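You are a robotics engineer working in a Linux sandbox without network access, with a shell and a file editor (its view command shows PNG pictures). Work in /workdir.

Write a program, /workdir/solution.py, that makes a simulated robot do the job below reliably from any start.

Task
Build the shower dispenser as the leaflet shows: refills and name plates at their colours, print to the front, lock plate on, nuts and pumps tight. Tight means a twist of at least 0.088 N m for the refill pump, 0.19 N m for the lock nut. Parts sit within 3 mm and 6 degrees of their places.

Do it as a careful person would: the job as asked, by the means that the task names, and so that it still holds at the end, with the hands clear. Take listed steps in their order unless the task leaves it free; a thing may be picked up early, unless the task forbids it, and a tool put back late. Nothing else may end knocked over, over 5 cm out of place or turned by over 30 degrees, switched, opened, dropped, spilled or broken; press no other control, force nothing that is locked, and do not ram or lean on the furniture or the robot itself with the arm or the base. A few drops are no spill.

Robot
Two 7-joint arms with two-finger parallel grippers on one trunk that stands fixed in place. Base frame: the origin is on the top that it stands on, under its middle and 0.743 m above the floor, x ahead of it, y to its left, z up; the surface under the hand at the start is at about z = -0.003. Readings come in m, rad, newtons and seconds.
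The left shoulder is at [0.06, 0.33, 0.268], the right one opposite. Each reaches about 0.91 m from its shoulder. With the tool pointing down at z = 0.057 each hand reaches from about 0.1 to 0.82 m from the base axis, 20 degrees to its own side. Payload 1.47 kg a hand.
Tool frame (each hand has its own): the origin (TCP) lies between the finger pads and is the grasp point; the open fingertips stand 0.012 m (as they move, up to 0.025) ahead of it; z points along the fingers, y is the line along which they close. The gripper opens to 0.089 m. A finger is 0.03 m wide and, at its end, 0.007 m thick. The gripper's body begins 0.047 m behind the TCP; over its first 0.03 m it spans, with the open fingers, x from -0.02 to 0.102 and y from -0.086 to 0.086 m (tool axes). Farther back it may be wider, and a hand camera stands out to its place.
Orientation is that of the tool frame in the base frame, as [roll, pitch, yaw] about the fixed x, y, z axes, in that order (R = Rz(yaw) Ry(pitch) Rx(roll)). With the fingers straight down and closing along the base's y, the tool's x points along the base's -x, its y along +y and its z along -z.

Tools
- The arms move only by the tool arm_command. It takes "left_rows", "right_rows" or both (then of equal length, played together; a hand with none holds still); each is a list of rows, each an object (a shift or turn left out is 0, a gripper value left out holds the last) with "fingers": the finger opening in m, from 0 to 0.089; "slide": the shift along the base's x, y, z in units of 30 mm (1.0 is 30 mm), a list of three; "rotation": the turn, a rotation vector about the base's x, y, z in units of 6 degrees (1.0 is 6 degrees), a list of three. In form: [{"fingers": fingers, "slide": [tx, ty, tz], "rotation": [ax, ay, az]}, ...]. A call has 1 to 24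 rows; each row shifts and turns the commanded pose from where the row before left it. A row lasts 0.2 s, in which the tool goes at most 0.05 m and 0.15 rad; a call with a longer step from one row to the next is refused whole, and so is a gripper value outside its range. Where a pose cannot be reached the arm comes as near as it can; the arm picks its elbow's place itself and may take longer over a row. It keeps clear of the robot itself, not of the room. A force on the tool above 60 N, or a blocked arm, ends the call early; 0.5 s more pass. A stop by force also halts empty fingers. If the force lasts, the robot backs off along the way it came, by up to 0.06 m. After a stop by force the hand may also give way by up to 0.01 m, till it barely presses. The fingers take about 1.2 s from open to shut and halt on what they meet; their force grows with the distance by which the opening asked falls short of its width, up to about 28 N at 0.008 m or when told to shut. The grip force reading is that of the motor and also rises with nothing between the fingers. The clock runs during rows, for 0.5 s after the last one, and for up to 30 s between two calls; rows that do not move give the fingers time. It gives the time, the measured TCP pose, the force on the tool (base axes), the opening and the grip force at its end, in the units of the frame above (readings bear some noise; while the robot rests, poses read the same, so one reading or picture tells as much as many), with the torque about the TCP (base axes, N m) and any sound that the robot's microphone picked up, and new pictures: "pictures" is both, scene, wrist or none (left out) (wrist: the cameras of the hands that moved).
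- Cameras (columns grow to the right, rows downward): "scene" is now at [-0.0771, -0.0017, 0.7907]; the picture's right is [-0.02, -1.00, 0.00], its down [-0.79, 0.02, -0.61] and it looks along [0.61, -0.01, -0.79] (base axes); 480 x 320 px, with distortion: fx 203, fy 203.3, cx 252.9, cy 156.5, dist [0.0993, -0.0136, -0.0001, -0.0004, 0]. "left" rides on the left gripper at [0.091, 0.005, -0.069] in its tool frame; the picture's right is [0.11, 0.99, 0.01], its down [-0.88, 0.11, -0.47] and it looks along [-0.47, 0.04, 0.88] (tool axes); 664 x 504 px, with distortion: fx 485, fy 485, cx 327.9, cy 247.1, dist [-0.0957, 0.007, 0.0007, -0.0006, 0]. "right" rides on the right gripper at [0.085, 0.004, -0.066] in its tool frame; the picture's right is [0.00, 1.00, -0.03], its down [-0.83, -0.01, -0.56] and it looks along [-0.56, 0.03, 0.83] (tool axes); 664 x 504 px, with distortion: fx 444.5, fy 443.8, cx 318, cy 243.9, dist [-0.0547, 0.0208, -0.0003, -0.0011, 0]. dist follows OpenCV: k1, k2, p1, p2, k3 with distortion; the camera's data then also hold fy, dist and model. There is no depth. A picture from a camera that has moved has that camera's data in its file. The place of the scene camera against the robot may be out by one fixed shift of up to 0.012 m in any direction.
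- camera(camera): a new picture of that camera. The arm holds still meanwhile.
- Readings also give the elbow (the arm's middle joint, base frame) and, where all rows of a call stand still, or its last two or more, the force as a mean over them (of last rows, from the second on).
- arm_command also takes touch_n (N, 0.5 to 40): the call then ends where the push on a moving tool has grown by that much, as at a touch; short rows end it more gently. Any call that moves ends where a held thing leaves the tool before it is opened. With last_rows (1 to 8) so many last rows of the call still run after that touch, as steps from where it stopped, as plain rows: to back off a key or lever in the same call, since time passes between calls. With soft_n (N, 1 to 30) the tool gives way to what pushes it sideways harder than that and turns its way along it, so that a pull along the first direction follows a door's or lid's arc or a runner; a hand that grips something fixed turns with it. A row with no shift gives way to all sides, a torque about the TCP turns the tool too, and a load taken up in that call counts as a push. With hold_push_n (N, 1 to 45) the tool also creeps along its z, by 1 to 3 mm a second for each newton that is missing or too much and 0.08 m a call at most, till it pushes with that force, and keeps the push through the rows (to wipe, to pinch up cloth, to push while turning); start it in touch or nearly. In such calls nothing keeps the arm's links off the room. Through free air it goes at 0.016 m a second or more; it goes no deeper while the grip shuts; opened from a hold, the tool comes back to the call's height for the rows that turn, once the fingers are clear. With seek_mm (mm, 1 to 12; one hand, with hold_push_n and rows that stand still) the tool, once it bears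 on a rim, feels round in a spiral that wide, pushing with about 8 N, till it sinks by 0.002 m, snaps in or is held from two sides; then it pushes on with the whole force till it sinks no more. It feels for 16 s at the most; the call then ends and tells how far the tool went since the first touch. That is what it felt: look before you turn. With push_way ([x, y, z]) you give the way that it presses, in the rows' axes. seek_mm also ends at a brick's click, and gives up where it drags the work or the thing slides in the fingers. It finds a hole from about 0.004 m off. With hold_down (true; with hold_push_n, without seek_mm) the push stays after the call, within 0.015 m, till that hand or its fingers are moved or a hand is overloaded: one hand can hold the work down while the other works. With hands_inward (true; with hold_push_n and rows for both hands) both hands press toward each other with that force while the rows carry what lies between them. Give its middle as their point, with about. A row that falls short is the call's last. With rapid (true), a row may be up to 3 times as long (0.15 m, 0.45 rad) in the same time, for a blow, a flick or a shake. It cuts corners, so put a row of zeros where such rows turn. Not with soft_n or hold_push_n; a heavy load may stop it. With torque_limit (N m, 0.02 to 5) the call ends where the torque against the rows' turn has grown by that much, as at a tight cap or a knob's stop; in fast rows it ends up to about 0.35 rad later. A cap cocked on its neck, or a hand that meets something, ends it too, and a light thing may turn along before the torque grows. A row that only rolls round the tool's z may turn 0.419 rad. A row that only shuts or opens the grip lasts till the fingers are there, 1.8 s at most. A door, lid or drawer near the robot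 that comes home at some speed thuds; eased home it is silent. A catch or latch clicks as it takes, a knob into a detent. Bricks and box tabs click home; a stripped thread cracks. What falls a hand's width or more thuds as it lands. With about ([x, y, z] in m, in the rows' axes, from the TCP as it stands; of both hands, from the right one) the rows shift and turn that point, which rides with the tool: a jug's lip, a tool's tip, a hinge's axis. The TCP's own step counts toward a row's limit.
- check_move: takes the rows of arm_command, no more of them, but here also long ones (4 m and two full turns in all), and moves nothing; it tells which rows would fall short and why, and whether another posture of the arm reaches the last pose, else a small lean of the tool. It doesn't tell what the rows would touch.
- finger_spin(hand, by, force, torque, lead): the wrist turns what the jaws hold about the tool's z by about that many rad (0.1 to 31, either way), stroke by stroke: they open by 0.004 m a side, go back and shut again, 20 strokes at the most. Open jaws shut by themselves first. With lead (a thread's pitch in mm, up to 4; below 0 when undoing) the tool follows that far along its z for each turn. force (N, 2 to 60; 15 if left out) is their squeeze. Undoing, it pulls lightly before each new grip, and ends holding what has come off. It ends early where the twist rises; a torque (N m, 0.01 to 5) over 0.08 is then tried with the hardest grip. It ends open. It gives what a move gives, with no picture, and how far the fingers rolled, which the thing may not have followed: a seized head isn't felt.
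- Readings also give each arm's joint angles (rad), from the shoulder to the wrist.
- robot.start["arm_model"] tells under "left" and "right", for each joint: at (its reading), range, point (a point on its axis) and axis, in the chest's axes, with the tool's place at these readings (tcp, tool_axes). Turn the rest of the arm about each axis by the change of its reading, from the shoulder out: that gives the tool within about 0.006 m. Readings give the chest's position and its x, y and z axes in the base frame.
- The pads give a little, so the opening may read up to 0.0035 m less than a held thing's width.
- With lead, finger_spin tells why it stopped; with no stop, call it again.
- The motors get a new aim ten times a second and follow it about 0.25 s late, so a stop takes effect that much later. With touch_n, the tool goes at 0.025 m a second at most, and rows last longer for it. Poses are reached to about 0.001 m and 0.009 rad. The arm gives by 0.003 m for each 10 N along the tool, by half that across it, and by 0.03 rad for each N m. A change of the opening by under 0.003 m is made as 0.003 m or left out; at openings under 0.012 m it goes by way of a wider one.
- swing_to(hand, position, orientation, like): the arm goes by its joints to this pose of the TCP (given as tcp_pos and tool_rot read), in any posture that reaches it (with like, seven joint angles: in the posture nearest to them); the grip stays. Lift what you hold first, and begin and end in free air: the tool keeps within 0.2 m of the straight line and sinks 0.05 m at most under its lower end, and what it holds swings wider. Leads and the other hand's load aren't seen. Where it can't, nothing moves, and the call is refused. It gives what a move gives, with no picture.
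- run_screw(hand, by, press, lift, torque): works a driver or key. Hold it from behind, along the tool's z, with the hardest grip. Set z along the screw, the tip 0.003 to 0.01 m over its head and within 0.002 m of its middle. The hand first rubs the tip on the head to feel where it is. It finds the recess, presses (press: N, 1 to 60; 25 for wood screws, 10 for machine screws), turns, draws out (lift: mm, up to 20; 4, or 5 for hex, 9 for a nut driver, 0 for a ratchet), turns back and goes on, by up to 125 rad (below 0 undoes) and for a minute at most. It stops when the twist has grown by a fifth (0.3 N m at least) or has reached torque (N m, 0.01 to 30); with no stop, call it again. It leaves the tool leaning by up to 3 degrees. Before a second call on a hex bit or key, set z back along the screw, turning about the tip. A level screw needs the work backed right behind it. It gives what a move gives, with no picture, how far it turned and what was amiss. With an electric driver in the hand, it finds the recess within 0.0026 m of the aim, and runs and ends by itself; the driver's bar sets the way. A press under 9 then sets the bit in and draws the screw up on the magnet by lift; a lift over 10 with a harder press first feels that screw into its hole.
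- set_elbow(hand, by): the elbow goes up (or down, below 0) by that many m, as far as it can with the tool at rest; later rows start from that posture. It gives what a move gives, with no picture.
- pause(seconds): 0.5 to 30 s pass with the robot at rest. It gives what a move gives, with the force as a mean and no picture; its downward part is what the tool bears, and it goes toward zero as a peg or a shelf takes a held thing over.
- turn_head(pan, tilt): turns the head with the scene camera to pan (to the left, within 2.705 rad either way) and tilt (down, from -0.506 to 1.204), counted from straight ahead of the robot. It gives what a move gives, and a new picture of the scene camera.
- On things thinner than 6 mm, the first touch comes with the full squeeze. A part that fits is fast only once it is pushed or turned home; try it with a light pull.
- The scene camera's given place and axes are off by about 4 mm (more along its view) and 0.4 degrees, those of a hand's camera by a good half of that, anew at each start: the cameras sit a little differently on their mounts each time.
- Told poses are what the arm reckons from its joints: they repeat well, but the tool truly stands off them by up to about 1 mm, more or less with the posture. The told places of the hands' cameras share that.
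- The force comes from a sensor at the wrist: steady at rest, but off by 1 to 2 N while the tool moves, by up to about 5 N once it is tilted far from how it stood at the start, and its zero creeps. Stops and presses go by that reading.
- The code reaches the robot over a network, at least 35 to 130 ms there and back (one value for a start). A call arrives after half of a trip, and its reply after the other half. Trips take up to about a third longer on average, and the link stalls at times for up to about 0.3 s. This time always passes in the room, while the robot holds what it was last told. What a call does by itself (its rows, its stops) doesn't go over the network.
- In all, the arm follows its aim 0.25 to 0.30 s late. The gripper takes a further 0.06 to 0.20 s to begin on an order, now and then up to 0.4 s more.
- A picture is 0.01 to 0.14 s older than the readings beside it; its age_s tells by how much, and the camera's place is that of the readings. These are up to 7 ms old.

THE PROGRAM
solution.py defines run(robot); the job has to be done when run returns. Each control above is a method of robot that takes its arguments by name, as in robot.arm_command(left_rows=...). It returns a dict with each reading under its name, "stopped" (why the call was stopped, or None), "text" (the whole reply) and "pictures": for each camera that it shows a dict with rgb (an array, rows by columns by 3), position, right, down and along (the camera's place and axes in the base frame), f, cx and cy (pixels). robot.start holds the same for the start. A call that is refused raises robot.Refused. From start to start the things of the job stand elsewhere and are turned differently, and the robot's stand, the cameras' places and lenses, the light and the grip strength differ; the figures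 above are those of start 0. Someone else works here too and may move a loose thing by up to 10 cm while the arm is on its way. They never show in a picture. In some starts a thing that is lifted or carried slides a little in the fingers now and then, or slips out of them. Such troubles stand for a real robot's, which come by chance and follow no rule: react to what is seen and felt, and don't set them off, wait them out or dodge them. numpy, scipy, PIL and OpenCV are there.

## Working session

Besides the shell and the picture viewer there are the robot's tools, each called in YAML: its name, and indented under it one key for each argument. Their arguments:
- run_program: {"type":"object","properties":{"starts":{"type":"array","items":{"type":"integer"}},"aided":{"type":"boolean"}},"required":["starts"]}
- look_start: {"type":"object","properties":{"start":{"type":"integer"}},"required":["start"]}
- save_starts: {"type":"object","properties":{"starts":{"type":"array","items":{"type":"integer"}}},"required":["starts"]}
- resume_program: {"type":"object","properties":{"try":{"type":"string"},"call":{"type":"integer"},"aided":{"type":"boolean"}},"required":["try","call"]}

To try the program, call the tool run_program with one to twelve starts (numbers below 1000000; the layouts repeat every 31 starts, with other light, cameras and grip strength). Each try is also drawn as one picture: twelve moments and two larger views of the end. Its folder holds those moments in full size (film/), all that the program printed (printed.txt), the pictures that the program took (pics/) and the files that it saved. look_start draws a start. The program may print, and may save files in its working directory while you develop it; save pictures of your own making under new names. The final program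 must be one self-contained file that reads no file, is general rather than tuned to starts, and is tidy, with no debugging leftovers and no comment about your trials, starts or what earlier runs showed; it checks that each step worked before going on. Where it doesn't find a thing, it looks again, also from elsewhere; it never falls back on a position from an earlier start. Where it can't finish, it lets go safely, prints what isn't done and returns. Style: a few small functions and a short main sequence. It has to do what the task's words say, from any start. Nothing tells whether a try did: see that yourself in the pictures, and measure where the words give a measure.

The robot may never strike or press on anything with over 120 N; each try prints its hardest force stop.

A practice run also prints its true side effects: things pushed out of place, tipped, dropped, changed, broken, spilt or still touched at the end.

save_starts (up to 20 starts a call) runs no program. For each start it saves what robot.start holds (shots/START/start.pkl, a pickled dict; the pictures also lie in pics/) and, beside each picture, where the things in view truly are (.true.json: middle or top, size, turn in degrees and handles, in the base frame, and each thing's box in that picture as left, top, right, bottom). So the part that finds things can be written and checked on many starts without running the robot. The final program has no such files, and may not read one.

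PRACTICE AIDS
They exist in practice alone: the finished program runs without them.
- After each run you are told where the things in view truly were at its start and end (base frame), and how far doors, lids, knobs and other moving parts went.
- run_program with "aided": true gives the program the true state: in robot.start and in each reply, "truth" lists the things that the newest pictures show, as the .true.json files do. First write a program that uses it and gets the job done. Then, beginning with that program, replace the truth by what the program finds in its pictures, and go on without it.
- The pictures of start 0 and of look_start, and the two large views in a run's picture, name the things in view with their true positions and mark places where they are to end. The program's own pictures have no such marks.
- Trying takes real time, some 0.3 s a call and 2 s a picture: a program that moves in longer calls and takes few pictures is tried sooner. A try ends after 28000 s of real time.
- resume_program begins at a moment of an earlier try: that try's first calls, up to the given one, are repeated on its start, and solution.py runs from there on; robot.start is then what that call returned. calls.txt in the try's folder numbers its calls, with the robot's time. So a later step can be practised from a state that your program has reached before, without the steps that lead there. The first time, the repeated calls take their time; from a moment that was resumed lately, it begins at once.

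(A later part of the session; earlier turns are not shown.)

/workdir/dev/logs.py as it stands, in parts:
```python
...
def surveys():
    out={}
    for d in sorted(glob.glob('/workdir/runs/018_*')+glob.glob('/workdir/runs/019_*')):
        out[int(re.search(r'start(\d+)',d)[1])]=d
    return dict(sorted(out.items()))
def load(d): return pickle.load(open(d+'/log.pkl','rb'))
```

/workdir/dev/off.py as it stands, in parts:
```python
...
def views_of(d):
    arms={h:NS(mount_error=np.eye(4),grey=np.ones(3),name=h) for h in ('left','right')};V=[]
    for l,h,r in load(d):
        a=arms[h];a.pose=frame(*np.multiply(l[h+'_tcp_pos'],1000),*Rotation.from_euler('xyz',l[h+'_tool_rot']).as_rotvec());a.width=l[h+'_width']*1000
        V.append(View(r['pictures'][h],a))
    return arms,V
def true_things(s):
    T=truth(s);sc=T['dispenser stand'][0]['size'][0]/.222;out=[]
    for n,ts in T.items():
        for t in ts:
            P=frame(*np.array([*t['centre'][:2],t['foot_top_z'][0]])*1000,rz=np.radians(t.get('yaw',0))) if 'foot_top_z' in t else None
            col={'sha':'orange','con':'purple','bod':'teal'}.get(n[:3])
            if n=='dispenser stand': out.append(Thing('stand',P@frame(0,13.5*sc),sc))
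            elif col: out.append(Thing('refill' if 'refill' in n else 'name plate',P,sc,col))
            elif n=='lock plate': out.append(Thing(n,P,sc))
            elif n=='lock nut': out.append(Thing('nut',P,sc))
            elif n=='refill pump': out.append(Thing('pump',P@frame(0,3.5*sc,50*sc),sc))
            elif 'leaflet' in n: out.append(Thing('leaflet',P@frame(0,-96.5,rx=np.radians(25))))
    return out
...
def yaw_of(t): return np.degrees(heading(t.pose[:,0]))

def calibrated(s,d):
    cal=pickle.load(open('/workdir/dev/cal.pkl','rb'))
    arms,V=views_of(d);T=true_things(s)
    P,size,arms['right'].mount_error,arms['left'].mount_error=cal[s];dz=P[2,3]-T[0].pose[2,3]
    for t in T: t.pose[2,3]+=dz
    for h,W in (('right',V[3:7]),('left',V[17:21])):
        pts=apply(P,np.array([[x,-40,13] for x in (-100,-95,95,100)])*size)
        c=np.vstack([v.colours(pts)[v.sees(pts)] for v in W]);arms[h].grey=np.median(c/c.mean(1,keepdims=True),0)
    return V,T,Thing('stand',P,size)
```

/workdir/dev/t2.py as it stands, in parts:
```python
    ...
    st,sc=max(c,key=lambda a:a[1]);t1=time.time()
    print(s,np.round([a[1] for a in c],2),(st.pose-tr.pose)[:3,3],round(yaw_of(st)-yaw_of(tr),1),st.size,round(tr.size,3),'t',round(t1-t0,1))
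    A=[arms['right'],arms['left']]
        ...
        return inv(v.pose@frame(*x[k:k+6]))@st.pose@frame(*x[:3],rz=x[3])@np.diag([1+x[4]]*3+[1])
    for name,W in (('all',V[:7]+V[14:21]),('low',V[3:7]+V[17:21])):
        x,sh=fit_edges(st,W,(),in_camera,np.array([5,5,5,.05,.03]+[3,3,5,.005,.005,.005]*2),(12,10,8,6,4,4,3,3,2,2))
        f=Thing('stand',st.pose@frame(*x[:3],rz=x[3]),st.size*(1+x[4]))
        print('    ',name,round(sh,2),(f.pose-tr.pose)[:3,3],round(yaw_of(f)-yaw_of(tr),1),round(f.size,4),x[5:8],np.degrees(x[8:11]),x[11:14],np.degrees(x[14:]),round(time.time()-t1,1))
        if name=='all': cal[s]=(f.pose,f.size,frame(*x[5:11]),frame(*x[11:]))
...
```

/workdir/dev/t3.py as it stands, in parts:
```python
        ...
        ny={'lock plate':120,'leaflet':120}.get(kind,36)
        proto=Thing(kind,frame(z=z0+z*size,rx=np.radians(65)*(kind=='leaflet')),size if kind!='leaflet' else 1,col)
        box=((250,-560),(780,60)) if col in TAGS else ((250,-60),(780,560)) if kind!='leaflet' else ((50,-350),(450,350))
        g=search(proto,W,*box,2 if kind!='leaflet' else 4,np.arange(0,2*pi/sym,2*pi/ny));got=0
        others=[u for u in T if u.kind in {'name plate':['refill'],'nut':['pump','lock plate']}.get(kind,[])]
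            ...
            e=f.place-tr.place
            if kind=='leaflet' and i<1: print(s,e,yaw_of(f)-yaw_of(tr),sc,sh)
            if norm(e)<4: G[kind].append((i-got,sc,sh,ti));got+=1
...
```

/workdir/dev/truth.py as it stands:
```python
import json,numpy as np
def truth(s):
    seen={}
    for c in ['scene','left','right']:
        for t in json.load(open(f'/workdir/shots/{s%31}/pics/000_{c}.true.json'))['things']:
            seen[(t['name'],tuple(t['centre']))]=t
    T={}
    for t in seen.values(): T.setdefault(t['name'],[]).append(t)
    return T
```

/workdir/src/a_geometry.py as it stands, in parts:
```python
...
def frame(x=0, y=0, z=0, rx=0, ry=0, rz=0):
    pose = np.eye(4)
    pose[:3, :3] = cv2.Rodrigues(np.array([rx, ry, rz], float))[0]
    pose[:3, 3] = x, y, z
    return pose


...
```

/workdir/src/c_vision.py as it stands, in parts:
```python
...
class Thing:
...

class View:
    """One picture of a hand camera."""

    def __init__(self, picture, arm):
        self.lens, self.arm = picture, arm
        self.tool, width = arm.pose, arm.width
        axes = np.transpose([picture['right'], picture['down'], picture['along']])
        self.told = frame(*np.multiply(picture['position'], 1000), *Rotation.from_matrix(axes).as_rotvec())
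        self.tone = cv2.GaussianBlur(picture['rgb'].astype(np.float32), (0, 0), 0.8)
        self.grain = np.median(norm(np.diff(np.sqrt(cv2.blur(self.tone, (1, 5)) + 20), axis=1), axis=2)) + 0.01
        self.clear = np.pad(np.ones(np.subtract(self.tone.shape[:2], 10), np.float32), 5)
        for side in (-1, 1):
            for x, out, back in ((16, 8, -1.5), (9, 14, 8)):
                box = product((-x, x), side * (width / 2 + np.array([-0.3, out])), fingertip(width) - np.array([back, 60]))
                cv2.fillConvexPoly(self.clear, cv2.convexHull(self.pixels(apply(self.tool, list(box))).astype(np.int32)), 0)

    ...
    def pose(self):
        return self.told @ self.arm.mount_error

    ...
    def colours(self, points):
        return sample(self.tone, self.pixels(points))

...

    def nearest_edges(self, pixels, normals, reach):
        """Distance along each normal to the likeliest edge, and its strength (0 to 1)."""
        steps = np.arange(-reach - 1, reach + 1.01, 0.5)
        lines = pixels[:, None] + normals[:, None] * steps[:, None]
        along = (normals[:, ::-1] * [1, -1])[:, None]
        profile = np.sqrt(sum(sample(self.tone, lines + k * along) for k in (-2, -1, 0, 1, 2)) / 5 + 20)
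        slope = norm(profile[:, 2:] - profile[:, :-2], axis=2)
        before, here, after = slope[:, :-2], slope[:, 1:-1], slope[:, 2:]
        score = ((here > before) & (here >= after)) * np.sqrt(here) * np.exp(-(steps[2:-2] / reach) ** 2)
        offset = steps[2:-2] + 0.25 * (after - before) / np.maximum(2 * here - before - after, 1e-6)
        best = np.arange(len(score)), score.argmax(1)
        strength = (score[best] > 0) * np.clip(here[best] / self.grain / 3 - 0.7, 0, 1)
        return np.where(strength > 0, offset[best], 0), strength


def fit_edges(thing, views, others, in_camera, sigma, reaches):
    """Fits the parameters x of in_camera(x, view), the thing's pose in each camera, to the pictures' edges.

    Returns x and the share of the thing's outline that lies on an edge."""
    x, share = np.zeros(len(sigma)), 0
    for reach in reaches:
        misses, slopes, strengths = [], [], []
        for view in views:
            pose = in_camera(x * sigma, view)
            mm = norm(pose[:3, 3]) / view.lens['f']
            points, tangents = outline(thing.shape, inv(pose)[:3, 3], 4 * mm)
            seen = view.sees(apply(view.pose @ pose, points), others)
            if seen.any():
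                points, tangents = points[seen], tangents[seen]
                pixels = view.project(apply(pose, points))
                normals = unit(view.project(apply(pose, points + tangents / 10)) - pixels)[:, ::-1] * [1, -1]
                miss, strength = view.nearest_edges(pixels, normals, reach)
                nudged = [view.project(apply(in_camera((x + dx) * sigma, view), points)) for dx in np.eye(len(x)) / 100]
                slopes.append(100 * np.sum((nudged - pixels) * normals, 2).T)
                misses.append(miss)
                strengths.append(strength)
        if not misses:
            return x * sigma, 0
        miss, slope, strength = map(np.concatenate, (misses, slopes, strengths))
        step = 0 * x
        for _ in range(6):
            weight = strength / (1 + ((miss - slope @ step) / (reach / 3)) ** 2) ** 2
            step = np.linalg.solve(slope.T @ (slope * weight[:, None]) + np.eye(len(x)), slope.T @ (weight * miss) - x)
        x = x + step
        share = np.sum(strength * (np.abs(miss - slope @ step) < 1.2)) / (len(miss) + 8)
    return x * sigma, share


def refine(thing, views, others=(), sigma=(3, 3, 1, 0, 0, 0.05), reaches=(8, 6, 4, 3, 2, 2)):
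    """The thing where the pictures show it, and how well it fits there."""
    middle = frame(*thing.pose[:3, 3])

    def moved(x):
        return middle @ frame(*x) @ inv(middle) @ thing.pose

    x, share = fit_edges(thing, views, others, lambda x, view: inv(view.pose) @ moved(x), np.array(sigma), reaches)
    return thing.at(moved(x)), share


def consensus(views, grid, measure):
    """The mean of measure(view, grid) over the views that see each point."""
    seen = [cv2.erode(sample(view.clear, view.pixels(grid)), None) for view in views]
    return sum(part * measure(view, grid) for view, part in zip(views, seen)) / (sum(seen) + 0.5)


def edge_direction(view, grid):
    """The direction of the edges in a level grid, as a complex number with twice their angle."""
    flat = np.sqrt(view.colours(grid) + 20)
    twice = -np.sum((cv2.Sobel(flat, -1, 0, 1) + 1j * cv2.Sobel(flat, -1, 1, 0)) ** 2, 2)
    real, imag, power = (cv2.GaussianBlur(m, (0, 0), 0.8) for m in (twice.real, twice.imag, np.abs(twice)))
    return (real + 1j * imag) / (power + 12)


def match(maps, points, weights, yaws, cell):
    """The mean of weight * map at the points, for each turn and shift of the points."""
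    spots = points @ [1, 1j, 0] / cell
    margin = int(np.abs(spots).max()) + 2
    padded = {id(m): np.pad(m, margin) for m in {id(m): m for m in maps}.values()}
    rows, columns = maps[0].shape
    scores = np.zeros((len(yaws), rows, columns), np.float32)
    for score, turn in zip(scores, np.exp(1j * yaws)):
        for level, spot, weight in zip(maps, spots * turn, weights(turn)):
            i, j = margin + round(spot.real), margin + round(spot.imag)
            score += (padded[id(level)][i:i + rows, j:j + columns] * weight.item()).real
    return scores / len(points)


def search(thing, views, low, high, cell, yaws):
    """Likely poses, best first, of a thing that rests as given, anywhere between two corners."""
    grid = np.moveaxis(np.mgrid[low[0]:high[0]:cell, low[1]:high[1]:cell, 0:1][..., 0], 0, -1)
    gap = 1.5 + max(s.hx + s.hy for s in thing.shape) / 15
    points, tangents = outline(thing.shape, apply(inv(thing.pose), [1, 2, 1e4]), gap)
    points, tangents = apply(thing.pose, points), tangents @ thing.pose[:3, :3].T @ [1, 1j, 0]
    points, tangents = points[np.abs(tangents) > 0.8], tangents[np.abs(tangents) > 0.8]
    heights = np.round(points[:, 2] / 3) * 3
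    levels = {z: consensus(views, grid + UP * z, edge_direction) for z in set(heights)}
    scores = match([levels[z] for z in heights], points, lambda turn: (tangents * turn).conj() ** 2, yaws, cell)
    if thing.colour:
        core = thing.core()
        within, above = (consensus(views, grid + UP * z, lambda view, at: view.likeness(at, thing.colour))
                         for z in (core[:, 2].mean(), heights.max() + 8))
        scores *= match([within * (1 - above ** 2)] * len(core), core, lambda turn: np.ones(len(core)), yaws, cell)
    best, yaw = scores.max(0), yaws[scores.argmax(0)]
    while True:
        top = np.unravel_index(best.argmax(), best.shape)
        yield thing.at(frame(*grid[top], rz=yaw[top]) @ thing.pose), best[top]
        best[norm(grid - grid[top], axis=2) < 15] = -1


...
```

View /workdir/pics/m.png

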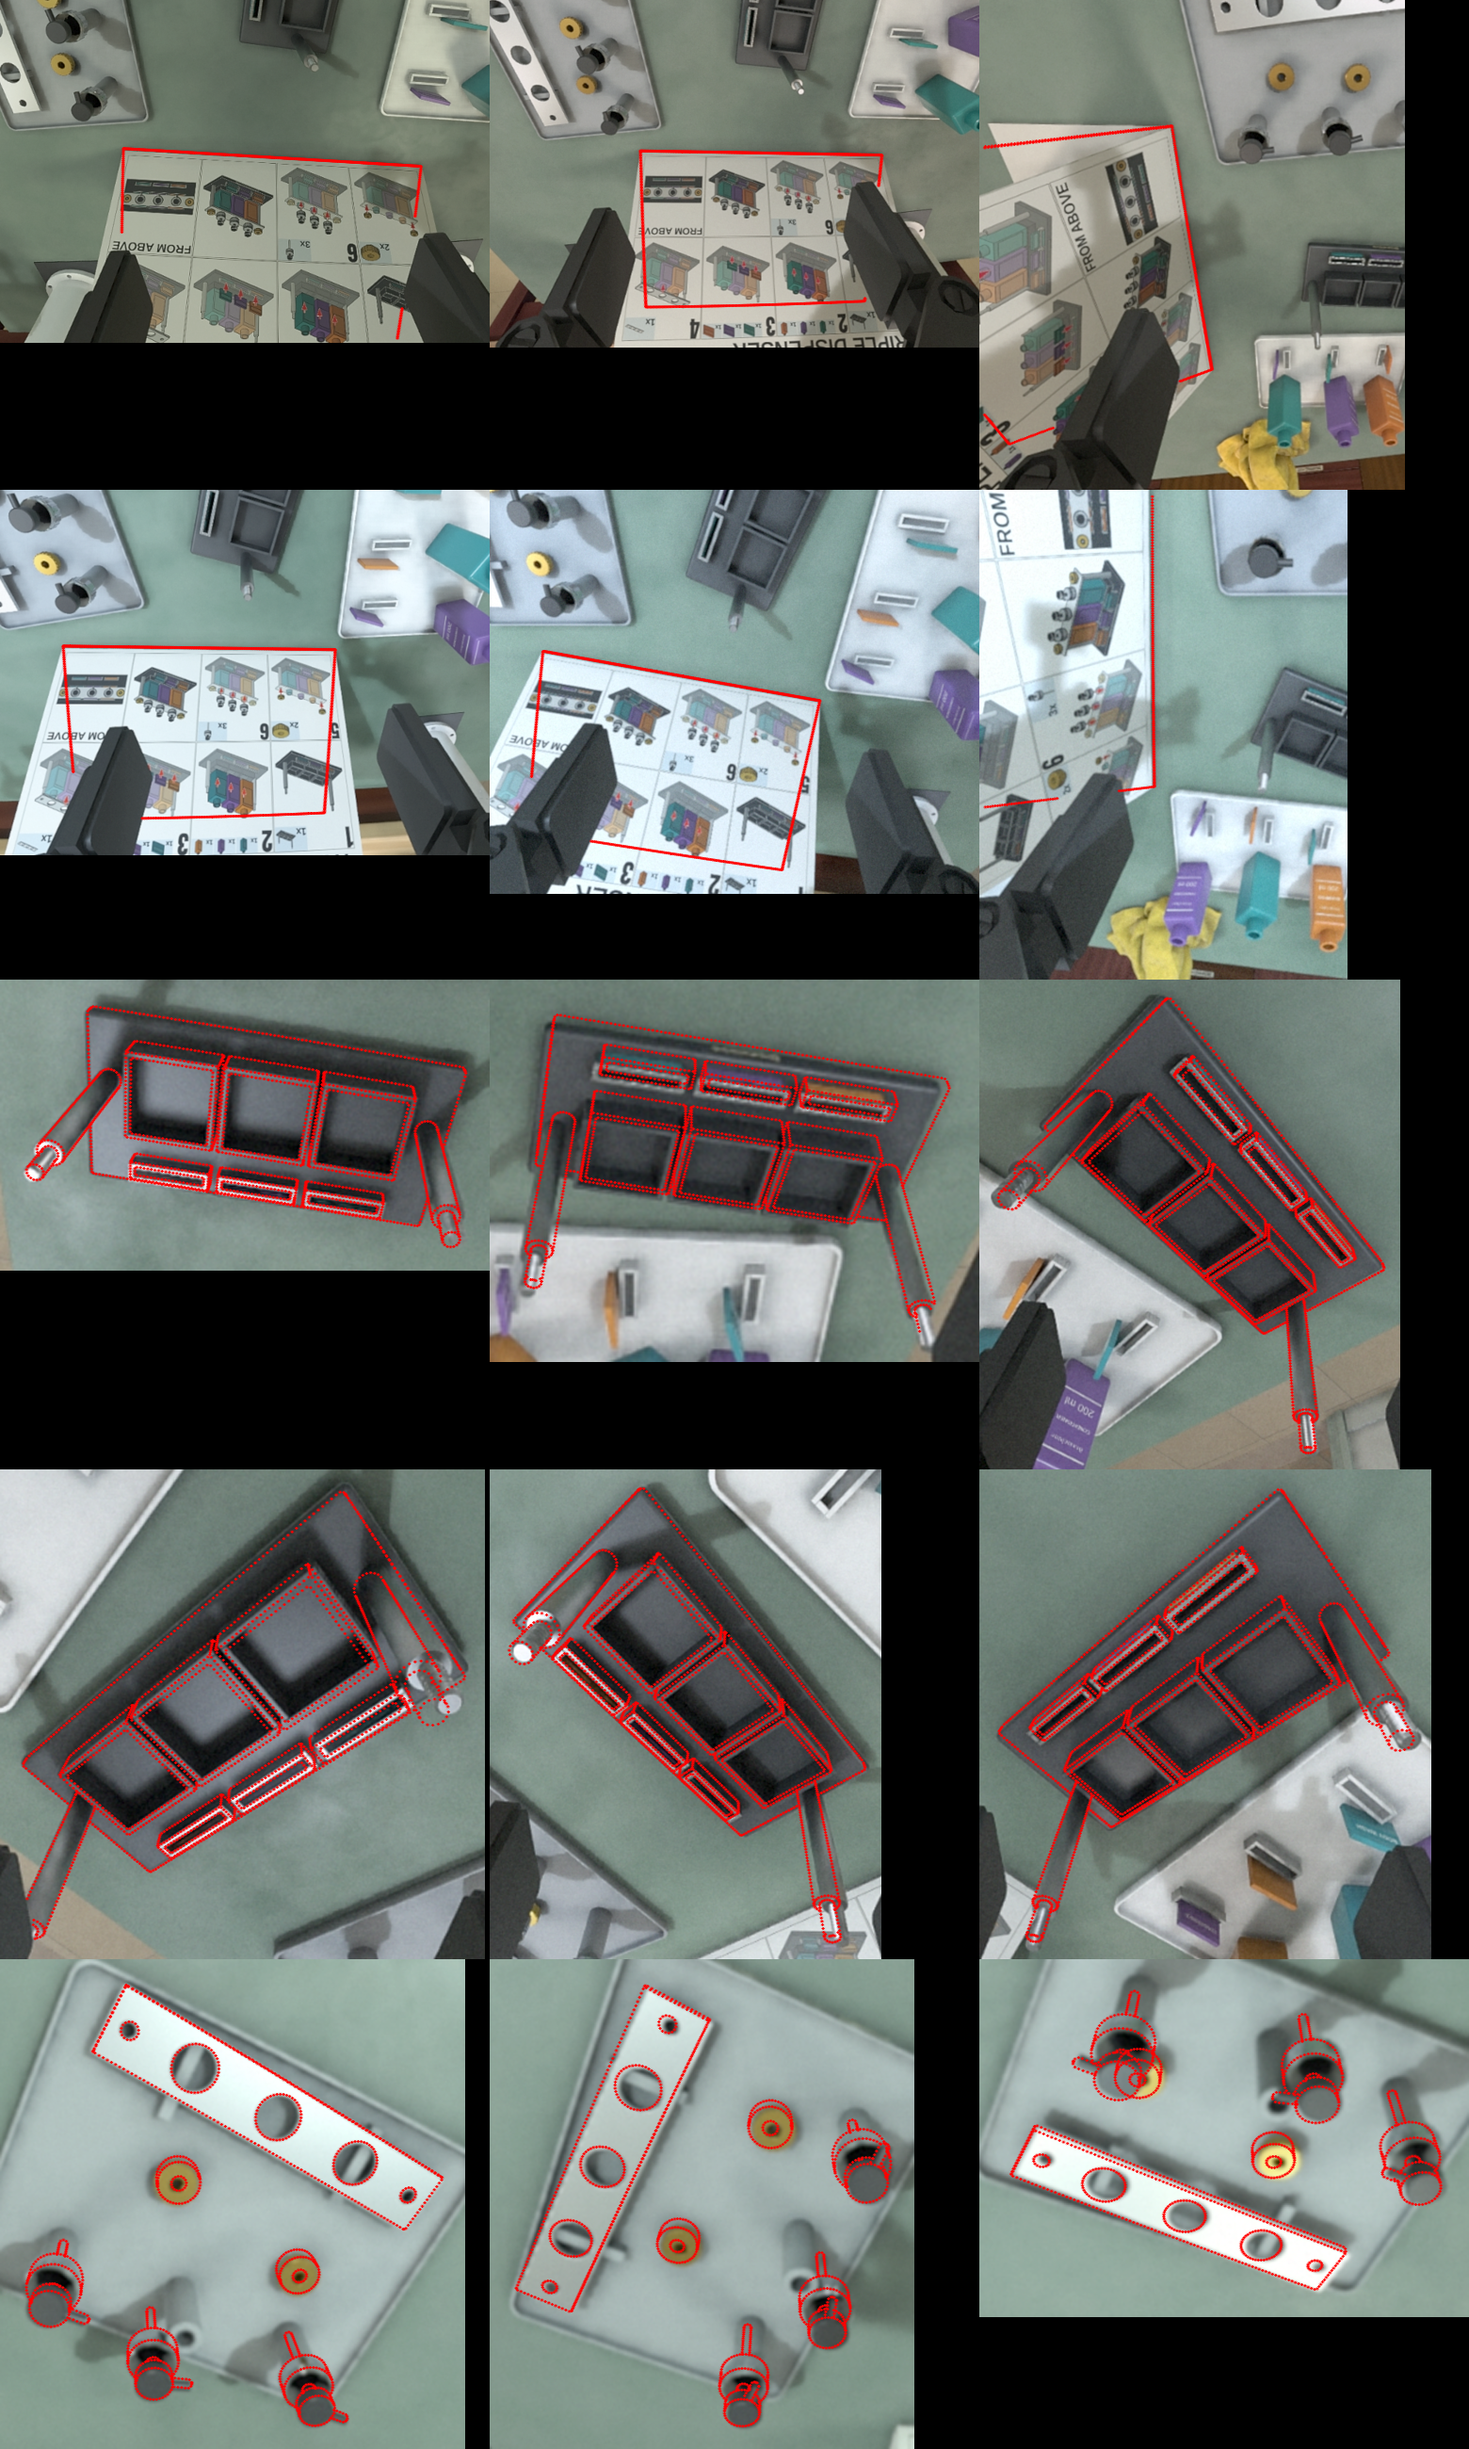

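```bash
cd /workdir && python3 - <<'E'
p='src/c_vision.py';s=open(p).read()
a=s.index('def edge_direction');b=s.index('def match(')
s=s[:a]+s[b:]
s=s.replace('''class View:''','''def edge_direction(image):
    """The edges of a picture as complex numbers with twice their angle (from its rows' axis to its columns')."""
    flat = np.sqrt(image + 20)
    twice = -np.sum((cv2.Sobel(flat, -1, 0, 1) + 1j * cv2.Sobel(flat, -1, 1, 0)) ** 2, 2)
    real, imag, power = (cv2.GaussianBlur(m, (0, 0), 0.8) for m in (twice.real, twice.imag, np.abs(twice)))
    return (real + 1j * imag) / (power + 12)


class View:''')
s=s.replace("consensus(views, grid + UP * z, edge_direction) for z in set(heights)}","consensus(views, grid + UP * z, lambda view, at: edge_direction(view.colours(at)))\n              for z in set(heights)}")
s=s.replace('''        self.grain =''','''        self.edges = edge_direction(self.tone)
        self.grain =''')
s=s.replace('''    def nearest_edges(''','''    def best_shift(self, pixels, normals, reach):
        """The shift that lays an outline best on the picture's edges."""
        edges, span = np.pad(self.edges, reach), 2 * reach + 1
        score = sum((edges[v:v + span, u:u + span] * complex(*normal) ** 2).real
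                    for (u, v), normal in zip(np.round(pixels).astype(int), normals))
        shifts = np.mgrid[-reach:reach + 1, -reach:reach + 1][::-1]
        score *= 1 - 0.1 * np.sum(shifts ** 2, 0) / (reach ** 2 + 1)
        return shifts.reshape(2, -1)[:, score.argmax()]

    def nearest_edges(''')
s=s.replace("def fit_edges(thing, views, others, in_camera, sigma, reaches):","def fit_edges(thing, views, others, in_camera, sigma, slack):")
s=s.replace('''    Returns x and''','''    The thing may be up to slack mm from where x = 0 puts it.
    Returns x and''')
s=s.replace("    for reach in reaches:\n","    for leeway, reach in ((1, 6), (1, 5), (0.5, 4), (0.3, 3), (0, 3), (0, 2), (0, 2)):\n")
s=s.replace('''                miss, strength = view.nearest_edges(pixels, normals, reach)
''','''                shift = view.best_shift(pixels, normals, int(leeway * slack / mm))
                miss, strength = view.nearest_edges(pixels + shift, normals, reach)
''').replace("misses.append(miss)","misses.append(miss + normals @ shift)")
s=s.replace("reaches=(8, 6, 4, 3, 2, 2)):","slack=5):").replace("np.array(sigma), reaches)","np.array(sigma), slack)")
s=s.replace('''        for _ in range(6):
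            weight = strength / (1 + ((miss - slope @ step) / (reach / 3)) ** 2) ** 2
''','''        for tolerance in reach * np.array([4, 1, 0.6, 0.4, 0.4, 0.4]):
            weight = 0.3 * strength / (1 + ((miss - slope @ step) / tolerance) ** 2) ** 2
''')
open(p,'w').write(s)
p='dev/off.py';s=open(p).read();s=s.replace('rx=np.radians(25)','rx=np.radians(65)');open(p,'w').write(s)
p='dev/t2.py';s=open(p).read()
s=s.replace("(12,10,8,6,4,4,3,3,2,2)","12").replace("(('all',V[:7]+V[14:21]),('low',V[3:7]+V[17:21]))","(('all',V[:7]+V[14:21]),)").replace("    print(s,np.round([a[1]","    if 0: print(s,np.round([a[1]").replace("print('    ',name,","print(s,")
open(p,'w').write(s)
E
cd dev; python3 t2.py; sed -i "s/np.arange(0,2\*pi\/sym,2\*pi\/ny));got/np.arange(0,2*pi\/sym,2*pi\/ny) if kind!='leaflet' else np.arange(.8,2.4,.03));got/" t3.py; python3 t3.py "refill,name plate" > /tmp/a.txt & python3 t3.py "lock plate,nut,pump,leaflet" > /tmp/b.txt; wait; cat /tmp/a.txt /tmp/b.txt
```

```text
1 0.79 [ 0.45  0.19 -1.8 ] 0.4 1.0269 [-2.77  1.29 -2.03] [-0.19 -0.16  0.05] [ 0.81 -1.57 -1.16] [0.07 0.12 0.03] 2.1
2 0.71 [-0.36  0.16  0.97] 0.0 1.0629 [ 0.46  2.55 -4.68] [ 0.08 -0.34 -0.19] [1.3  0.17 5.16] [-0.15 -0.05  0.1 ] 1.9
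3 0.89 [ 0.36 -0.65 -0.25] -0.4 0.945 [-1.33 -1.6   0.84] [0.12 0.03 0.23] [-0.74 -0.94  0.31] [ 0.   -0.05 -0.25] 1.9
4 0.85 [ 0.05  0.4  -0.08] 0.2 0.9892 [-1.19  0.15  2.79] [ 0.07 -0.21  0.23] [ 1.25 -2.89  1.57] [-0.29  0.27  0.29] 2.0
6 0.74 [ 0.45 -0.65 -1.2 ] -0.2 0.952 [-0.8   1.    3.98] [-0.19  0.36  0.62] [-0.74 -1.23 -2.02] [ 0.04 -0.03 -0.1 ] 2.0
9 0.76 [-1.11 -0.65 -0.56] 0.6 0.9667 [-1.13  0.13 -0.21] [ 0.03  0.24 -0.22] [-1.8  -0.13 -2.03] [-0.38  0.13 -0.14] 1.9
11 0.79 [-0.15  0.9   1.97] -0.2 1.0569 [-0.61  0.49 -1.26] [-0.    0.22 -0.17] [-2.95 -1.76 -2.44] [-0.13 -0.   -0.28] 2.1
13 0.87 [-0.78 -0.04  2.92] 0.1 1.038 [-2.39  0.25 -3.59] [-0.17 -0.22 -0.04] [-2.47  0.18 -2.08] [-0.21  0.1   0.13] 2.0
17 0.85 [0.87 0.6  2.24] -0.2 1.0633 [-1.17  0.91  1.39] [0.07 0.03 0.17] [-0.74  1.66 -3.11] [-0.07 -0.19 -0.01] 2.0
18 0.9 [-0.4   0.13 -1.  ] 0.3 0.9479 [-1.72 -1.21 -3.28] [-0.27  0.23  0.28] [ 0.44 -1.65  2.86] [-0.    0.15 -0.13] 1.8
20 0.88 [-0.01  0.02  0.91] 0.4 1.0076 [-4.82 -1.65  0.93] [-0.01 -0.11 -0.06] [-1.6  -1.76 -1.05] [-0.14  0.23 -0.17] 1.8
21 0.89 [-0.55  0.23 -0.21] 0.2 0.9718 [-0.58 -0.7  -4.15] [-0.09  0.05  0.16] [-0.43 -1.    2.87] [-0.14  0.08  0.16] 1.9
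26 0.87 [ 0.08 -0.42 -1.84] -0.1 1.0298 [-1.68 -2.15  0.  ] [-0.02  0.26  0.03] [-0.98 -0.29 -3.01] [-0.08 -0.16  0.01] 1.9
27 0.85 [0.75 0.71 0.85] -0.1 1.038 [-3.41  1.1  -3.95] [-0.2   0.04 -0.1 ] [ 0.38 -1.62  3.43] [ 0.14 -0.14  0.05] 2.0
missed 2 name plate purple
refill true min [0.   0.04 0.56 0.69] max [3.   0.34 0.91 0.96] false 147 [4.   0.11 0.46 0.96]
name plate true min [0.   0.1  0.55 0.71] max [3.   0.45 0.93 0.96] false 86 [4.   0.39 0.82 0.96]
1 [ 5.12 -0.31  1.58] -1.8077947226292963 0.2671098 0.76393986
missed 1 leaflet None
2 [1.9  2.03 1.39] -1.78113927664252 0.26172456 0.73665994
3 [-2.71  0.68  1.73] 0.21412727445112978 0.2575618 0.78999984
4 [-2.84 -0.36  1.75] -0.3441051764726808 0.27061507 0.8935866
6 [-3.59  1.68 -0.28] 0.12128071624877634 0.2536446 0.70040226
9 [-5.17 -0.01  1.06] 0.3001155287953594 0.2619022 0.7276411
missed 9 leaflet None
11 [-2.92  1.47  1.37] 0.4293816494857907 0.2582927 0.7514641
13 [-2.66 -1.95  0.54] -1.1067655827524163 0.26356784 0.87309295
17 [-2.61  0.07  1.56] -0.322749393920958 0.25258157 0.7322788
18 [-6.09  6.72  2.3 ] -0.23264525636849953 0.26436418 0.79377264
missed 18 leaflet None
20 [-2.27  0.4   2.26] -0.2784835068289482 0.2617683 0.79691195
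21 [-3.68  0.09  0.69] 0.08712395449944665 0.25328368 0.7957126
26 [-4.52  0.5   1.16] 0.11437284076181697 0.25563022 0.6959506
missed 26 leaflet None
27 [-2.79 -0.91  1.66] -0.22144893428041712 0.25912827 0.8972887
lock plate true min [0.   0.59 0.71 1.  ] max [0.   0.74 0.91 1.  ] false 56 [4.   0.45 0.65 1.  ]
nut true min [0.   0.01 0.7  0.67] max [2.   0.37 0.86 0.96] false 9 [5.   0.04 0.46 0.82]
pump true min [0.   0.23 0.6  1.  ] max [1.   0.4  0.75 1.  ] false 56 [6.   0.23 0.53 1.  ]
leaflet true min [0.   0.25 0.7  1.  ] max [0.   0.27 0.9  1.  ] false 60 [4.   0.27 0.82 1.  ]
```

```bash
cd /workdir/dev; cat > t6.py <<'E'
from off import *
for s,d in surveys().items():
    V,T,st=calibrated(s,d)
    for W in (V[:7],V[14:21]):
        M=np.array([(inv(v.tool)@v.told)[:3,3] for v in W])
        r=[refine(st,[v],sigma=(3,3,3,0,0,.03),slack=8) for v in W[1:]]
        print(s,'age',np.round([v.lens['age_s'] for v in W[1:]],2),'moved %.2f'%norm(M-np.median(M,0),axis=1).max(),'off',np.round([norm(f.place-st.place) for f,_ in r],1),'yaw',np.round([yaw_of(f)-yaw_of(st) for f,_ in r],1))
E
python3 t6.py
```

```text
1 age [0.04 0.05 0.05 0.04 0.02 0.03] moved 0.58 off [1.3 1.5 1.3 0.8 1.  1.4] yaw [-0.  -0.1 -0.2 -0.2 -0.1 -0.2]
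1 age [0.02 0.03 0.02 0.03 0.03 0.03] moved 0.78 off [0.5 0.2 0.4 0.5 0.4 0.2] yaw [ 0.   0.1 -0.   0.   0.   0. ]
2 age [0.1  0.1  0.1  0.09 0.08 0.1 ] moved 0.48 off [3.1 3.5 2.2 3.2 2.6 2.7] yaw [0.3 0.5 0.3 0.1 0.2 0.2]
2 age [0.1  0.1  0.09 0.1  0.08 0.08] moved 0.63 off [1.  1.  1.5 1.3 1.1 1.4] yaw [-0.  -0.1 -0.1 -0.2 -0.1 -0.2]
3 age [0.05 0.04 0.05 0.02 0.05 0.04] moved 0.37 off [0.1 0.7 0.2 0.2 0.2 0.5] yaw [ 0.  -0.   0.  -0.   0.1  0. ]
3 age [0.03 0.04 0.05 0.02 0.03 0.05] moved 0.54 off [0.5 0.3 0.3 0.4 0.7 0.6] yaw [-0.  -0.  -0.1 -0.   0.  -0.1]
4 age [0.03 0.02 0.04 0.04 0.05 0.04] moved 0.54 off [0.3 1.1 0.4 0.6 0.5 0.1] yaw [-0.  0.  0.  0.  0. -0.]
4 age [0.04 0.04 0.05 0.03 0.03 0.03] moved 0.51 off [1.5 0.7 0.4 0.6 0.5 0.2] yaw [-0.1 -0.1 -0.1  0.  -0.   0. ]
6 age [0.03 0.04 0.04 0.06 0.03 0.03] moved 0.58 off [2.2 0.9 1.4 0.9 1.3 1.8] yaw [-0.6 -0.8 -0.6 -0.7 -0.6 -0.6]
6 age [0.02 0.02 0.05 0.04 0.03 0.06] moved 0.71 off [0.4 0.6 0.4 0.3 0.3 0.2] yaw [ 0.  0.  0. -0.  0. -0.]
9 age [0.03 0.05 0.04 0.02 0.04 0.03] moved 0.83 off [1.4 2.4 3.  2.6 2.2 1.7] yaw [0.  0.1 0.1 0.1 0.1 0.1]
9 age [0.03 0.02 0.04 0.02 0.05 0.04] moved 0.41 off [0.3 0.6 0.5 0.3 0.2 0.3] yaw [-0.  -0.1 -0.  -0.2 -0.  -0. ]
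11 age [0.04 0.05 0.05 0.04 0.04 0.05] moved 0.50 off [0.5 0.2 0.8 0.8 0.4 0.3] yaw [ 0.1 -0.   0.  -0.   0.  -0. ]
11 age [0.05 0.05 0.04 0.05 0.04 0.05] moved 0.39 off [1.3 1.9 0.8 1.  1.1 1.2] yaw [0.  0.1 0.  0.  0.1 0. ]
13 age [0.03 0.03 0.04 0.04 0.04 0.02] moved 0.59 off [0.5 0.1 0.3 0.4 0.3 0.4] yaw [0.1 0.  0.  0.  0.1 0. ]
13 age [0.03 0.02 0.03 0.04 0.03 0.04] moved 0.90 off [0.5 0.2 0.2 0.3 0.4 0.2] yaw [-0.  -0.  -0.  -0.  -0.  -0.1]
17 age [0.04 0.04 0.04 0.01 0.02 0.04] moved 0.44 off [0.7 0.4 0.2 0.3 0.4 0.7] yaw [ 0.  -0.   0.1  0.  -0.   0. ]
17 age [0.03 0.03 0.03 0.04 0.02 0.02] moved 0.66 off [0.5 0.6 0.  0.5 0.4 0.7] yaw [-0.2  0.   0.  -0.  -0.1 -0. ]
18 age [0.04 0.05 0.05 0.04 0.06 0.03] moved 0.50 off [0.2 0.5 0.4 0.3 0.4 0.6] yaw [-0.   0.1  0.1 -0.  -0.   0. ]
18 age [0.04 0.02 0.04 0.04 0.04 0.04] moved 0.42 off [1.3 0.5 0.5 0.4 0.2 0.1] yaw [ 0.1 -0.1  0.  -0.  -0.   0. ]
20 age [0.03 0.03 0.03 0.05 0.05 0.04] moved 1.77 off [1.2 0.6 0.3 0.3 0.3 0.2] yaw [ 0.  0. -0.  0.  0. -0.]
20 age [0.05 0.05 0.03 0.03 0.05 0.03] moved 0.93 off [0.4 1.3 0.2 0.3 0.5 0.4] yaw [ 0.  -0.  -0.1  0.   0.  -0. ]
21 age [0.04 0.06 0.03 0.03 0.02 0.04] moved 1.37 off [0.3 1.  0.4 0.2 0.4 0.2] yaw [ 0.  -0.   0.   0.  -0.1 -0. ]
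21 age [0.04 0.05 0.02 0.03 0.03 0.03] moved 0.73 off [0.8 0.4 0.4 0.3 0.5 0.4] yaw [-0.  -0.1  0.   0.  -0.  -0. ]
26 age [0.08 0.11 0.1  0.1  0.1  0.08] moved 0.57 off [0.5 0.6 0.6 0.1 0.3 0.3] yaw [ 0. -0. -0. -0.  0. -0.]
26 age [0.09 0.09 0.08 0.1  0.09 0.09] moved 1.24 off [1.5 0.7 0.3 0.1 0.2 0.2] yaw [ 0.  -0.   0.1 -0.   0.   0. ]
27 age [0.09 0.1  0.11 0.11 0.09 0.11] moved 0.32 off [0.6 0.6 0.6 0.2 0.2 0.2] yaw [ 0.1 -0.1 -0.1 -0.1 -0.1 -0.1]
27 age [0.11 0.1  0.11 0.1  0.1  0.1 ] moved 1.56 off [0.4 0.3 0.5 0.2 0.2 0.4] yaw [0.  0.1 0.1 0.  0.  0. ]
```

```bash
cd /workdir/dev; cat > t2.py <<'E'
from off import *
import os
cal={};init=pickle.load(open('init.pkl','rb')) if os.path.exists('init.pkl') else {}
for s,d in surveys().items():
    arms,V=views_of(d);T=true_things(s);tr=[t for t in T if t.kind=='stand'][0]
    if s not in init:
        st,sc=max([next(search(Thing('stand',frame(z=-4),size),V[:3],(250,-330),(780,330),3,np.arange(0,2*pi,pi/45))) for size in (.96,1.0,1.04)],key=lambda a:a[1]);init[s]=(st.pose,st.size)
    st=Thing('stand',*init[s])
    if len(sys.argv)>1: st.size=1
    A=[arms['right'],arms['left']];out=[]
    for it in range(4):
        def in_camera(x,v):
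            k=5+6*[a is v.arm for a in A].index(True)
            return inv(v.pose@frame(*x[k:k+6]))@st.pose@frame(*x[:3],rz=x[3])@np.diag([1+x[4]]*3+[1])
        x,sh=fit_edges(st,V[:7]+V[14:21],(),in_camera,np.array([5,5,5,.05,.03]+[3,3,5,.005,.005,.005]*2),10)
        st=Thing('stand',st.pose@frame(*x[:3],rz=x[3]),st.size*(1+x[4]))
        for a,k in zip(A,(5,11)): a.mount_error=a.mount_error@frame(*x[k:k+6])
        out.append('%.2f %.4f %.2f'%(sh,st.size,yaw_of(st)-yaw_of(tr)))
    print(s,out,(st.pose-tr.pose)[:3,3],round(tr.size,3))
    cal[s]=(st.pose,st.size,A[0].mount_error,A[1].mount_error)
pickle.dump(cal,open('/workdir/dev/cal.pkl','wb'));pickle.dump(init,open('init.pkl','wb'))
E
python3 t2.py; python3 t2.py 1
```

```text
1 ['0.79 1.0269 0.38', '0.79 1.0270 0.38', '0.79 1.0269 0.38', '0.79 1.0270 0.38'] [ 0.45  0.19 -2.02] 1.032
2 ['0.70 1.0605 -0.06', '0.75 1.0652 0.04', '0.75 1.0653 0.05', '0.75 1.0653 0.06'] [0.26 0.58 1.06] 1.063
3 ['0.89 0.9450 -0.40', '0.89 0.9449 -0.40', '0.89 0.9450 -0.40', '0.89 0.9450 -0.40'] [ 0.36 -0.65 -1.7 ] 0.946
4 ['0.85 0.9892 0.16', '0.85 0.9893 0.16', '0.85 0.9893 0.16', '0.85 0.9893 0.16'] [ 0.06  0.4  -3.7 ] 0.995
6 ['0.74 0.9521 -0.16', '0.74 0.9519 -0.18', '0.74 0.9518 -0.19', '0.74 0.9518 -0.20'] [ 0.43 -0.69 -1.55] 0.95
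9 ['0.76 0.9665 0.52', '0.76 0.9667 0.56', '0.76 0.9666 0.56', '0.76 0.9667 0.57'] [-1.09 -0.66 -0.2 ] 0.968
11 ['0.79 1.0569 -0.24', '0.79 1.0569 -0.24', '0.79 1.0569 -0.24', '0.79 1.0570 -0.24'] [-0.15  0.9   6.53] 1.063
13 ['0.87 1.0380 0.06', '0.87 1.0381 0.06', '0.87 1.0381 0.06', '0.87 1.0381 0.06'] [-0.78 -0.03  5.42] 1.041
17 ['0.85 1.0632 -0.17', '0.85 1.0633 -0.18', '0.85 1.0633 -0.18', '0.85 1.0633 -0.18'] [0.86 0.6  5.6 ] 1.063
18 ['0.90 0.9479 0.29', '0.90 0.9479 0.29', '0.90 0.9479 0.29', '0.90 0.9479 0.29'] [-0.4   0.14 -3.33] 0.946
20 ['0.88 1.0076 0.44', '0.88 1.0077 0.45', '0.88 1.0077 0.45', '0.88 1.0077 0.45'] [-0.01  0.02 -0.87] 1.009
21 ['0.89 0.9718 0.21', '0.89 0.9718 0.21', '0.89 0.9718 0.21', '0.89 0.9718 0.21'] [-0.55  0.22 -4.23] 0.977
26 ['0.88 1.0298 -0.08', '0.88 1.0298 -0.08', '0.88 1.0298 -0.08', '0.88 1.0298 -0.08'] [ 0.08 -0.42 -2.05] 1.032
27 ['0.85 1.0380 -0.06', '0.85 1.0380 -0.06', '0.85 1.0379 -0.05', '0.85 1.0379 -0.05'] [0.75 0.71 3.62] 1.041
1 ['0.79 1.0269 0.38', '0.79 1.0270 0.38', '0.79 1.0269 0.38', '0.79 1.0270 0.38'] [ 0.45  0.19 -2.02] 1.032
2 ['0.60 1.0472 0.61', '0.75 1.0651 0.06', '0.75 1.0652 0.06', '0.75 1.0653 0.06'] [0.26 0.58 1.12] 1.063
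3 ['0.89 0.9450 -0.40', '0.89 0.9450 -0.40', '0.89 0.9450 -0.40', '0.89 0.9450 -0.40'] [ 0.36 -0.65 -1.71] 0.946
4 ['0.85 0.9892 0.16', '0.85 0.9893 0.16', '0.85 0.9893 0.16', '0.85 0.9893 0.16'] [ 0.06  0.4  -3.7 ] 0.995
6 ['0.70 0.9477 -0.40', '0.74 0.9518 -0.19', '0.73 0.9518 -0.19', '0.74 0.9518 -0.19'] [ 0.44 -0.68 -2.1 ] 0.95
9 ['0.76 0.9670 0.56', '0.76 0.9666 0.55', '0.76 0.9668 0.57', '0.76 0.9666 0.54'] [-0.94 -0.69 -0.21] 0.968
11 ['0.52 1.0576 -0.61', '0.78 1.0569 -0.24', '0.79 1.0569 -0.24', '0.79 1.0570 -0.24'] [-0.15  0.9   4.89] 1.063
13 ['0.87 1.0379 0.06', '0.87 1.0381 0.06', '0.87 1.0381 0.06', '0.87 1.0381 0.06'] [-0.78 -0.03  5.39] 1.041
17 ['0.56 1.0476 -0.44', '0.85 1.0633 -0.19', '0.85 1.0633 -0.18', '0.85 1.0633 -0.18'] [0.86 0.6  4.66] 1.063
18 ['0.90 0.9479 0.29', '0.90 0.9479 0.29', '0.90 0.9479 0.29', '0.90 0.9479 0.29'] [-0.4   0.14 -3.38] 0.946
20 ['0.88 1.0076 0.44', '0.88 1.0077 0.45', '0.88 1.0077 0.45', '0.88 1.0077 0.45'] [-0.01  0.02 -0.87] 1.009
21 ['0.89 0.9719 0.21', '0.89 0.9718 0.21', '0.89 0.9718 0.21', '0.89 0.9718 0.21'] [-0.55  0.22 -4.26] 0.977
26 ['0.88 1.0298 -0.08', '0.88 1.0298 -0.08', '0.88 1.0298 -0.08', '0.88 1.0298 -0.08'] [ 0.08 -0.42 -2.04] 1.032
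27 ['0.85 1.0379 -0.06', '0.85 1.0379 -0.05', '0.85 1.0379 -0.05', '0.85 1.0379 -0.05'] [0.75 0.71 3.55] 1.041
```

```bash
cd /workdir/dev; cat > t7.py <<'E'
from off import *
for s,d in surveys().items():
    V,T,st0=calibrated(s,d);tr=true_things(s)[0]
    for W in (V[:7],V[14:21]):
        st=st0;a=W[0].arm;a.mount_error=np.eye(4)
        for it in range(2):
            x,sh=fit_edges(st,W,(),lambda x,v:inv(v.pose@frame(*x[5:]))@st.pose@frame(*x[:3],rz=x[3])@np.diag([1+x[4]]*3+[1]),np.array([5,5,5,.05,.03]+[3,3,5,.005,.005,.005]),10)
            st=Thing('stand',st.pose@frame(*x[:3],rz=x[3]),st.size*(1+x[4]));a.mount_error=a.mount_error@frame(*x[5:])
        r=[refine(st,[v],sigma=(3,3,3,0,0,.03),slack=8) for v in W[1:]]
        print(s,a.name[0],'%.2f %.4f'%(sh,st.size),st.place-tr.place,'%.2f'%(yaw_of(st)-yaw_of(tr)),'off',np.round([norm(f.place-st.place) for f,_ in r],1),'yaw',np.round([yaw_of(f)-yaw_of(st) for f,_ in r],1))
E
python3 t7.py
```

```text
1 r 0.81 1.0271 [-0.06  0.81 -3.94] 0.38 off [0.6 0.3 0.2 0.2 0.5 0.1] yaw [ 0.1  0.  -0.1  0.   0.1 -0. ]
1 l 0.91 1.0275 [ 0.58  0.04 -2.38] 0.41 off [0.4 0.1 0.3 0.3 0.4 0.2] yaw [ 0.  0. -0.  0.  0. -0.]
2 r 0.86 1.0623 [-1.48 -0.4  -2.  ] 0.30 off [0.6 0.9 0.5 0.9 0.1 0.5] yaw [-0.   0.1  0.  -0.2 -0.1 -0. ]
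2 l 0.90 1.0653 [0.28 0.64 2.84] 0.07 off [0.5 1.  0.3 0.4 0.2 0.1] yaw [ 0.1 -0.   0.  -0.1  0.  -0. ]
3 r 0.91 0.9461 [ 0.23 -0.61  1.43] -0.36 off [0.3 0.3 0.1 0.1 0.2 0.3] yaw [ 0.  -0.  -0.  -0.1  0.   0. ]
3 l 0.90 0.9466 [ 0.75 -0.78  1.57] -0.42 off [0.5 0.3 0.2 0.2 0.5 0.2] yaw [ 0.  0. -0.  0.  0. -0.]
4 r 0.88 0.9892 [-0.05  0.42 -3.26] 0.14 off [0.4 1.1 0.5 0.5 0.4 0.1] yaw [-0.  0.  0.  0.  0. -0.]
4 l 0.83 0.9896 [0.34 0.37 1.97] 0.19 off [1.5 0.5 0.3 0.5 0.4 0.3] yaw [-0.  -0.  -0.1  0.   0.   0. ]
6 r 0.87 0.9487 [ 0.25  0.59 -0.08] -0.36 off [0.7 0.3 0.3 0.2 0.2 0.5] yaw [ 0.1 -0.1  0.1 -0.1  0.   0. ]
6 l 0.89 0.9515 [ 0.33 -0.85 -2.81] -0.24 off [0.5 0.6 0.2 0.1 0.1 0.1] yaw [ 0.  0.  0. -0.  0. -0.]
9 r 0.89 0.9654 [ 0.18 -0.92 -1.26] 0.44 off [0.6 0.7 0.1 0.5 0.3 0.2] yaw [-0. -0.  0.  0. -0.  0.]
9 l 0.84 0.9665 [-1.34 -0.54 -1.48] 0.22 off [0.2 0.3 0.5 0.3 0.3 0.2] yaw [ 0.   0.   0.  -0.1  0.   0.1]
11 r 0.87 1.0581 [-0.25  1.26  1.09] -0.14 off [0.5 0.1 0.7 0.4 0.1 0.2] yaw [ 0.1 -0.   0.  -0.   0.  -0. ]
11 l 0.87 1.0603 [0.44 0.36 2.78] -0.29 off [0.4 0.3 0.2 0.1 0.7 0.4] yaw [-0.   0.1 -0.  -0.   0.1 -0. ]
13 r 0.85 1.0387 [-0.67  0.23  2.85] 0.16 off [0.3 0.2 0.2 0.2 0.1 0.1] yaw [ 0.1 -0.  -0.  -0.   0.  -0. ]
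13 l 0.90 1.0376 [-0.82 -0.22  0.91] 0.00 off [0.3 0.2 0.2 0.1 0.3 0.2] yaw [-0.  0.  0. -0.  0. -0.]
17 r 0.86 1.0618 [0.57 0.61 5.11] -0.09 off [0.7 0.4 0.4 0.4 0.3 0.3] yaw [ 0. -0.  0.  0. -0.  0.]
17 l 0.86 1.0637 [1.08 0.57 3.89] -0.23 off [0.3 0.4 0.2 0.4 0.5 0.7] yaw [-0.2  0.   0.  -0.  -0.1 -0. ]
18 r 0.91 0.9481 [-0.58  0.06 -2.27] 0.27 off [0.5 0.5 0.5 0.1 0.2 0.4] yaw [-0.1  0.1  0.  -0.  -0.1  0. ]
18 l 0.90 0.9478 [-0.27  0.22 -0.41] 0.35 off [1.2 0.4 0.4 0.5 0.2 0.2] yaw [ 0.1 -0.   0.1 -0.   0.   0. ]
20 r 0.89 1.0073 [-0.04  0.09  1.98] 0.46 off [1.3 0.5 0.3 0.4 0.3 0.2] yaw [ 0.  0. -0.  0.  0. -0.]
20 l 0.88 1.0081 [ 0.02 -0.03 -2.09] 0.44 off [0.3 1.3 0.2 0.2 0.5 0.4] yaw [ 0.  -0.  -0.1  0.   0.  -0. ]
21 r 0.92 0.9717 [-0.65  0.37 -4.77] 0.26 off [0.2 0.8 0.4 0.2 0.2 0.1] yaw [ 0.  -0.   0.   0.  -0.1 -0. ]
21 l 0.86 0.9735 [-0.41 -0.01  0.34] 0.15 off [0.8 0.2 0.3 0.2 0.2 0.3] yaw [-0.  -0.1  0.   0.  -0.  -0. ]
26 r 0.91 1.0295 [ 0.14 -0.39 -0.02] -0.10 off [0.4 0.5 0.6 0.1 0.3 0.3] yaw [ 0.  -0.  -0.  -0.   0.1  0. ]
26 l 0.85 1.0304 [ 0.01 -0.44 -3.16] -0.06 off [1.5 0.8 0.3 0.1 0.3 0.1] yaw [ 0. -0.  0. -0.  0.  0.]
27 r 0.84 1.0390 [ 0.64  0.89 -1.76] -0.14 off [0.6 0.5 0.5 0.2 0.2 0.1] yaw [ 0.1 -0.  -0.  -0.  -0.  -0. ]
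27 l 0.87 1.0367 [0.83 0.57 5.67] 0.07 off [0.4 0.4 0.6 0.2 0.3 0.3] yaw [-0.   0.1  0.1 -0.  -0.   0. ]
```

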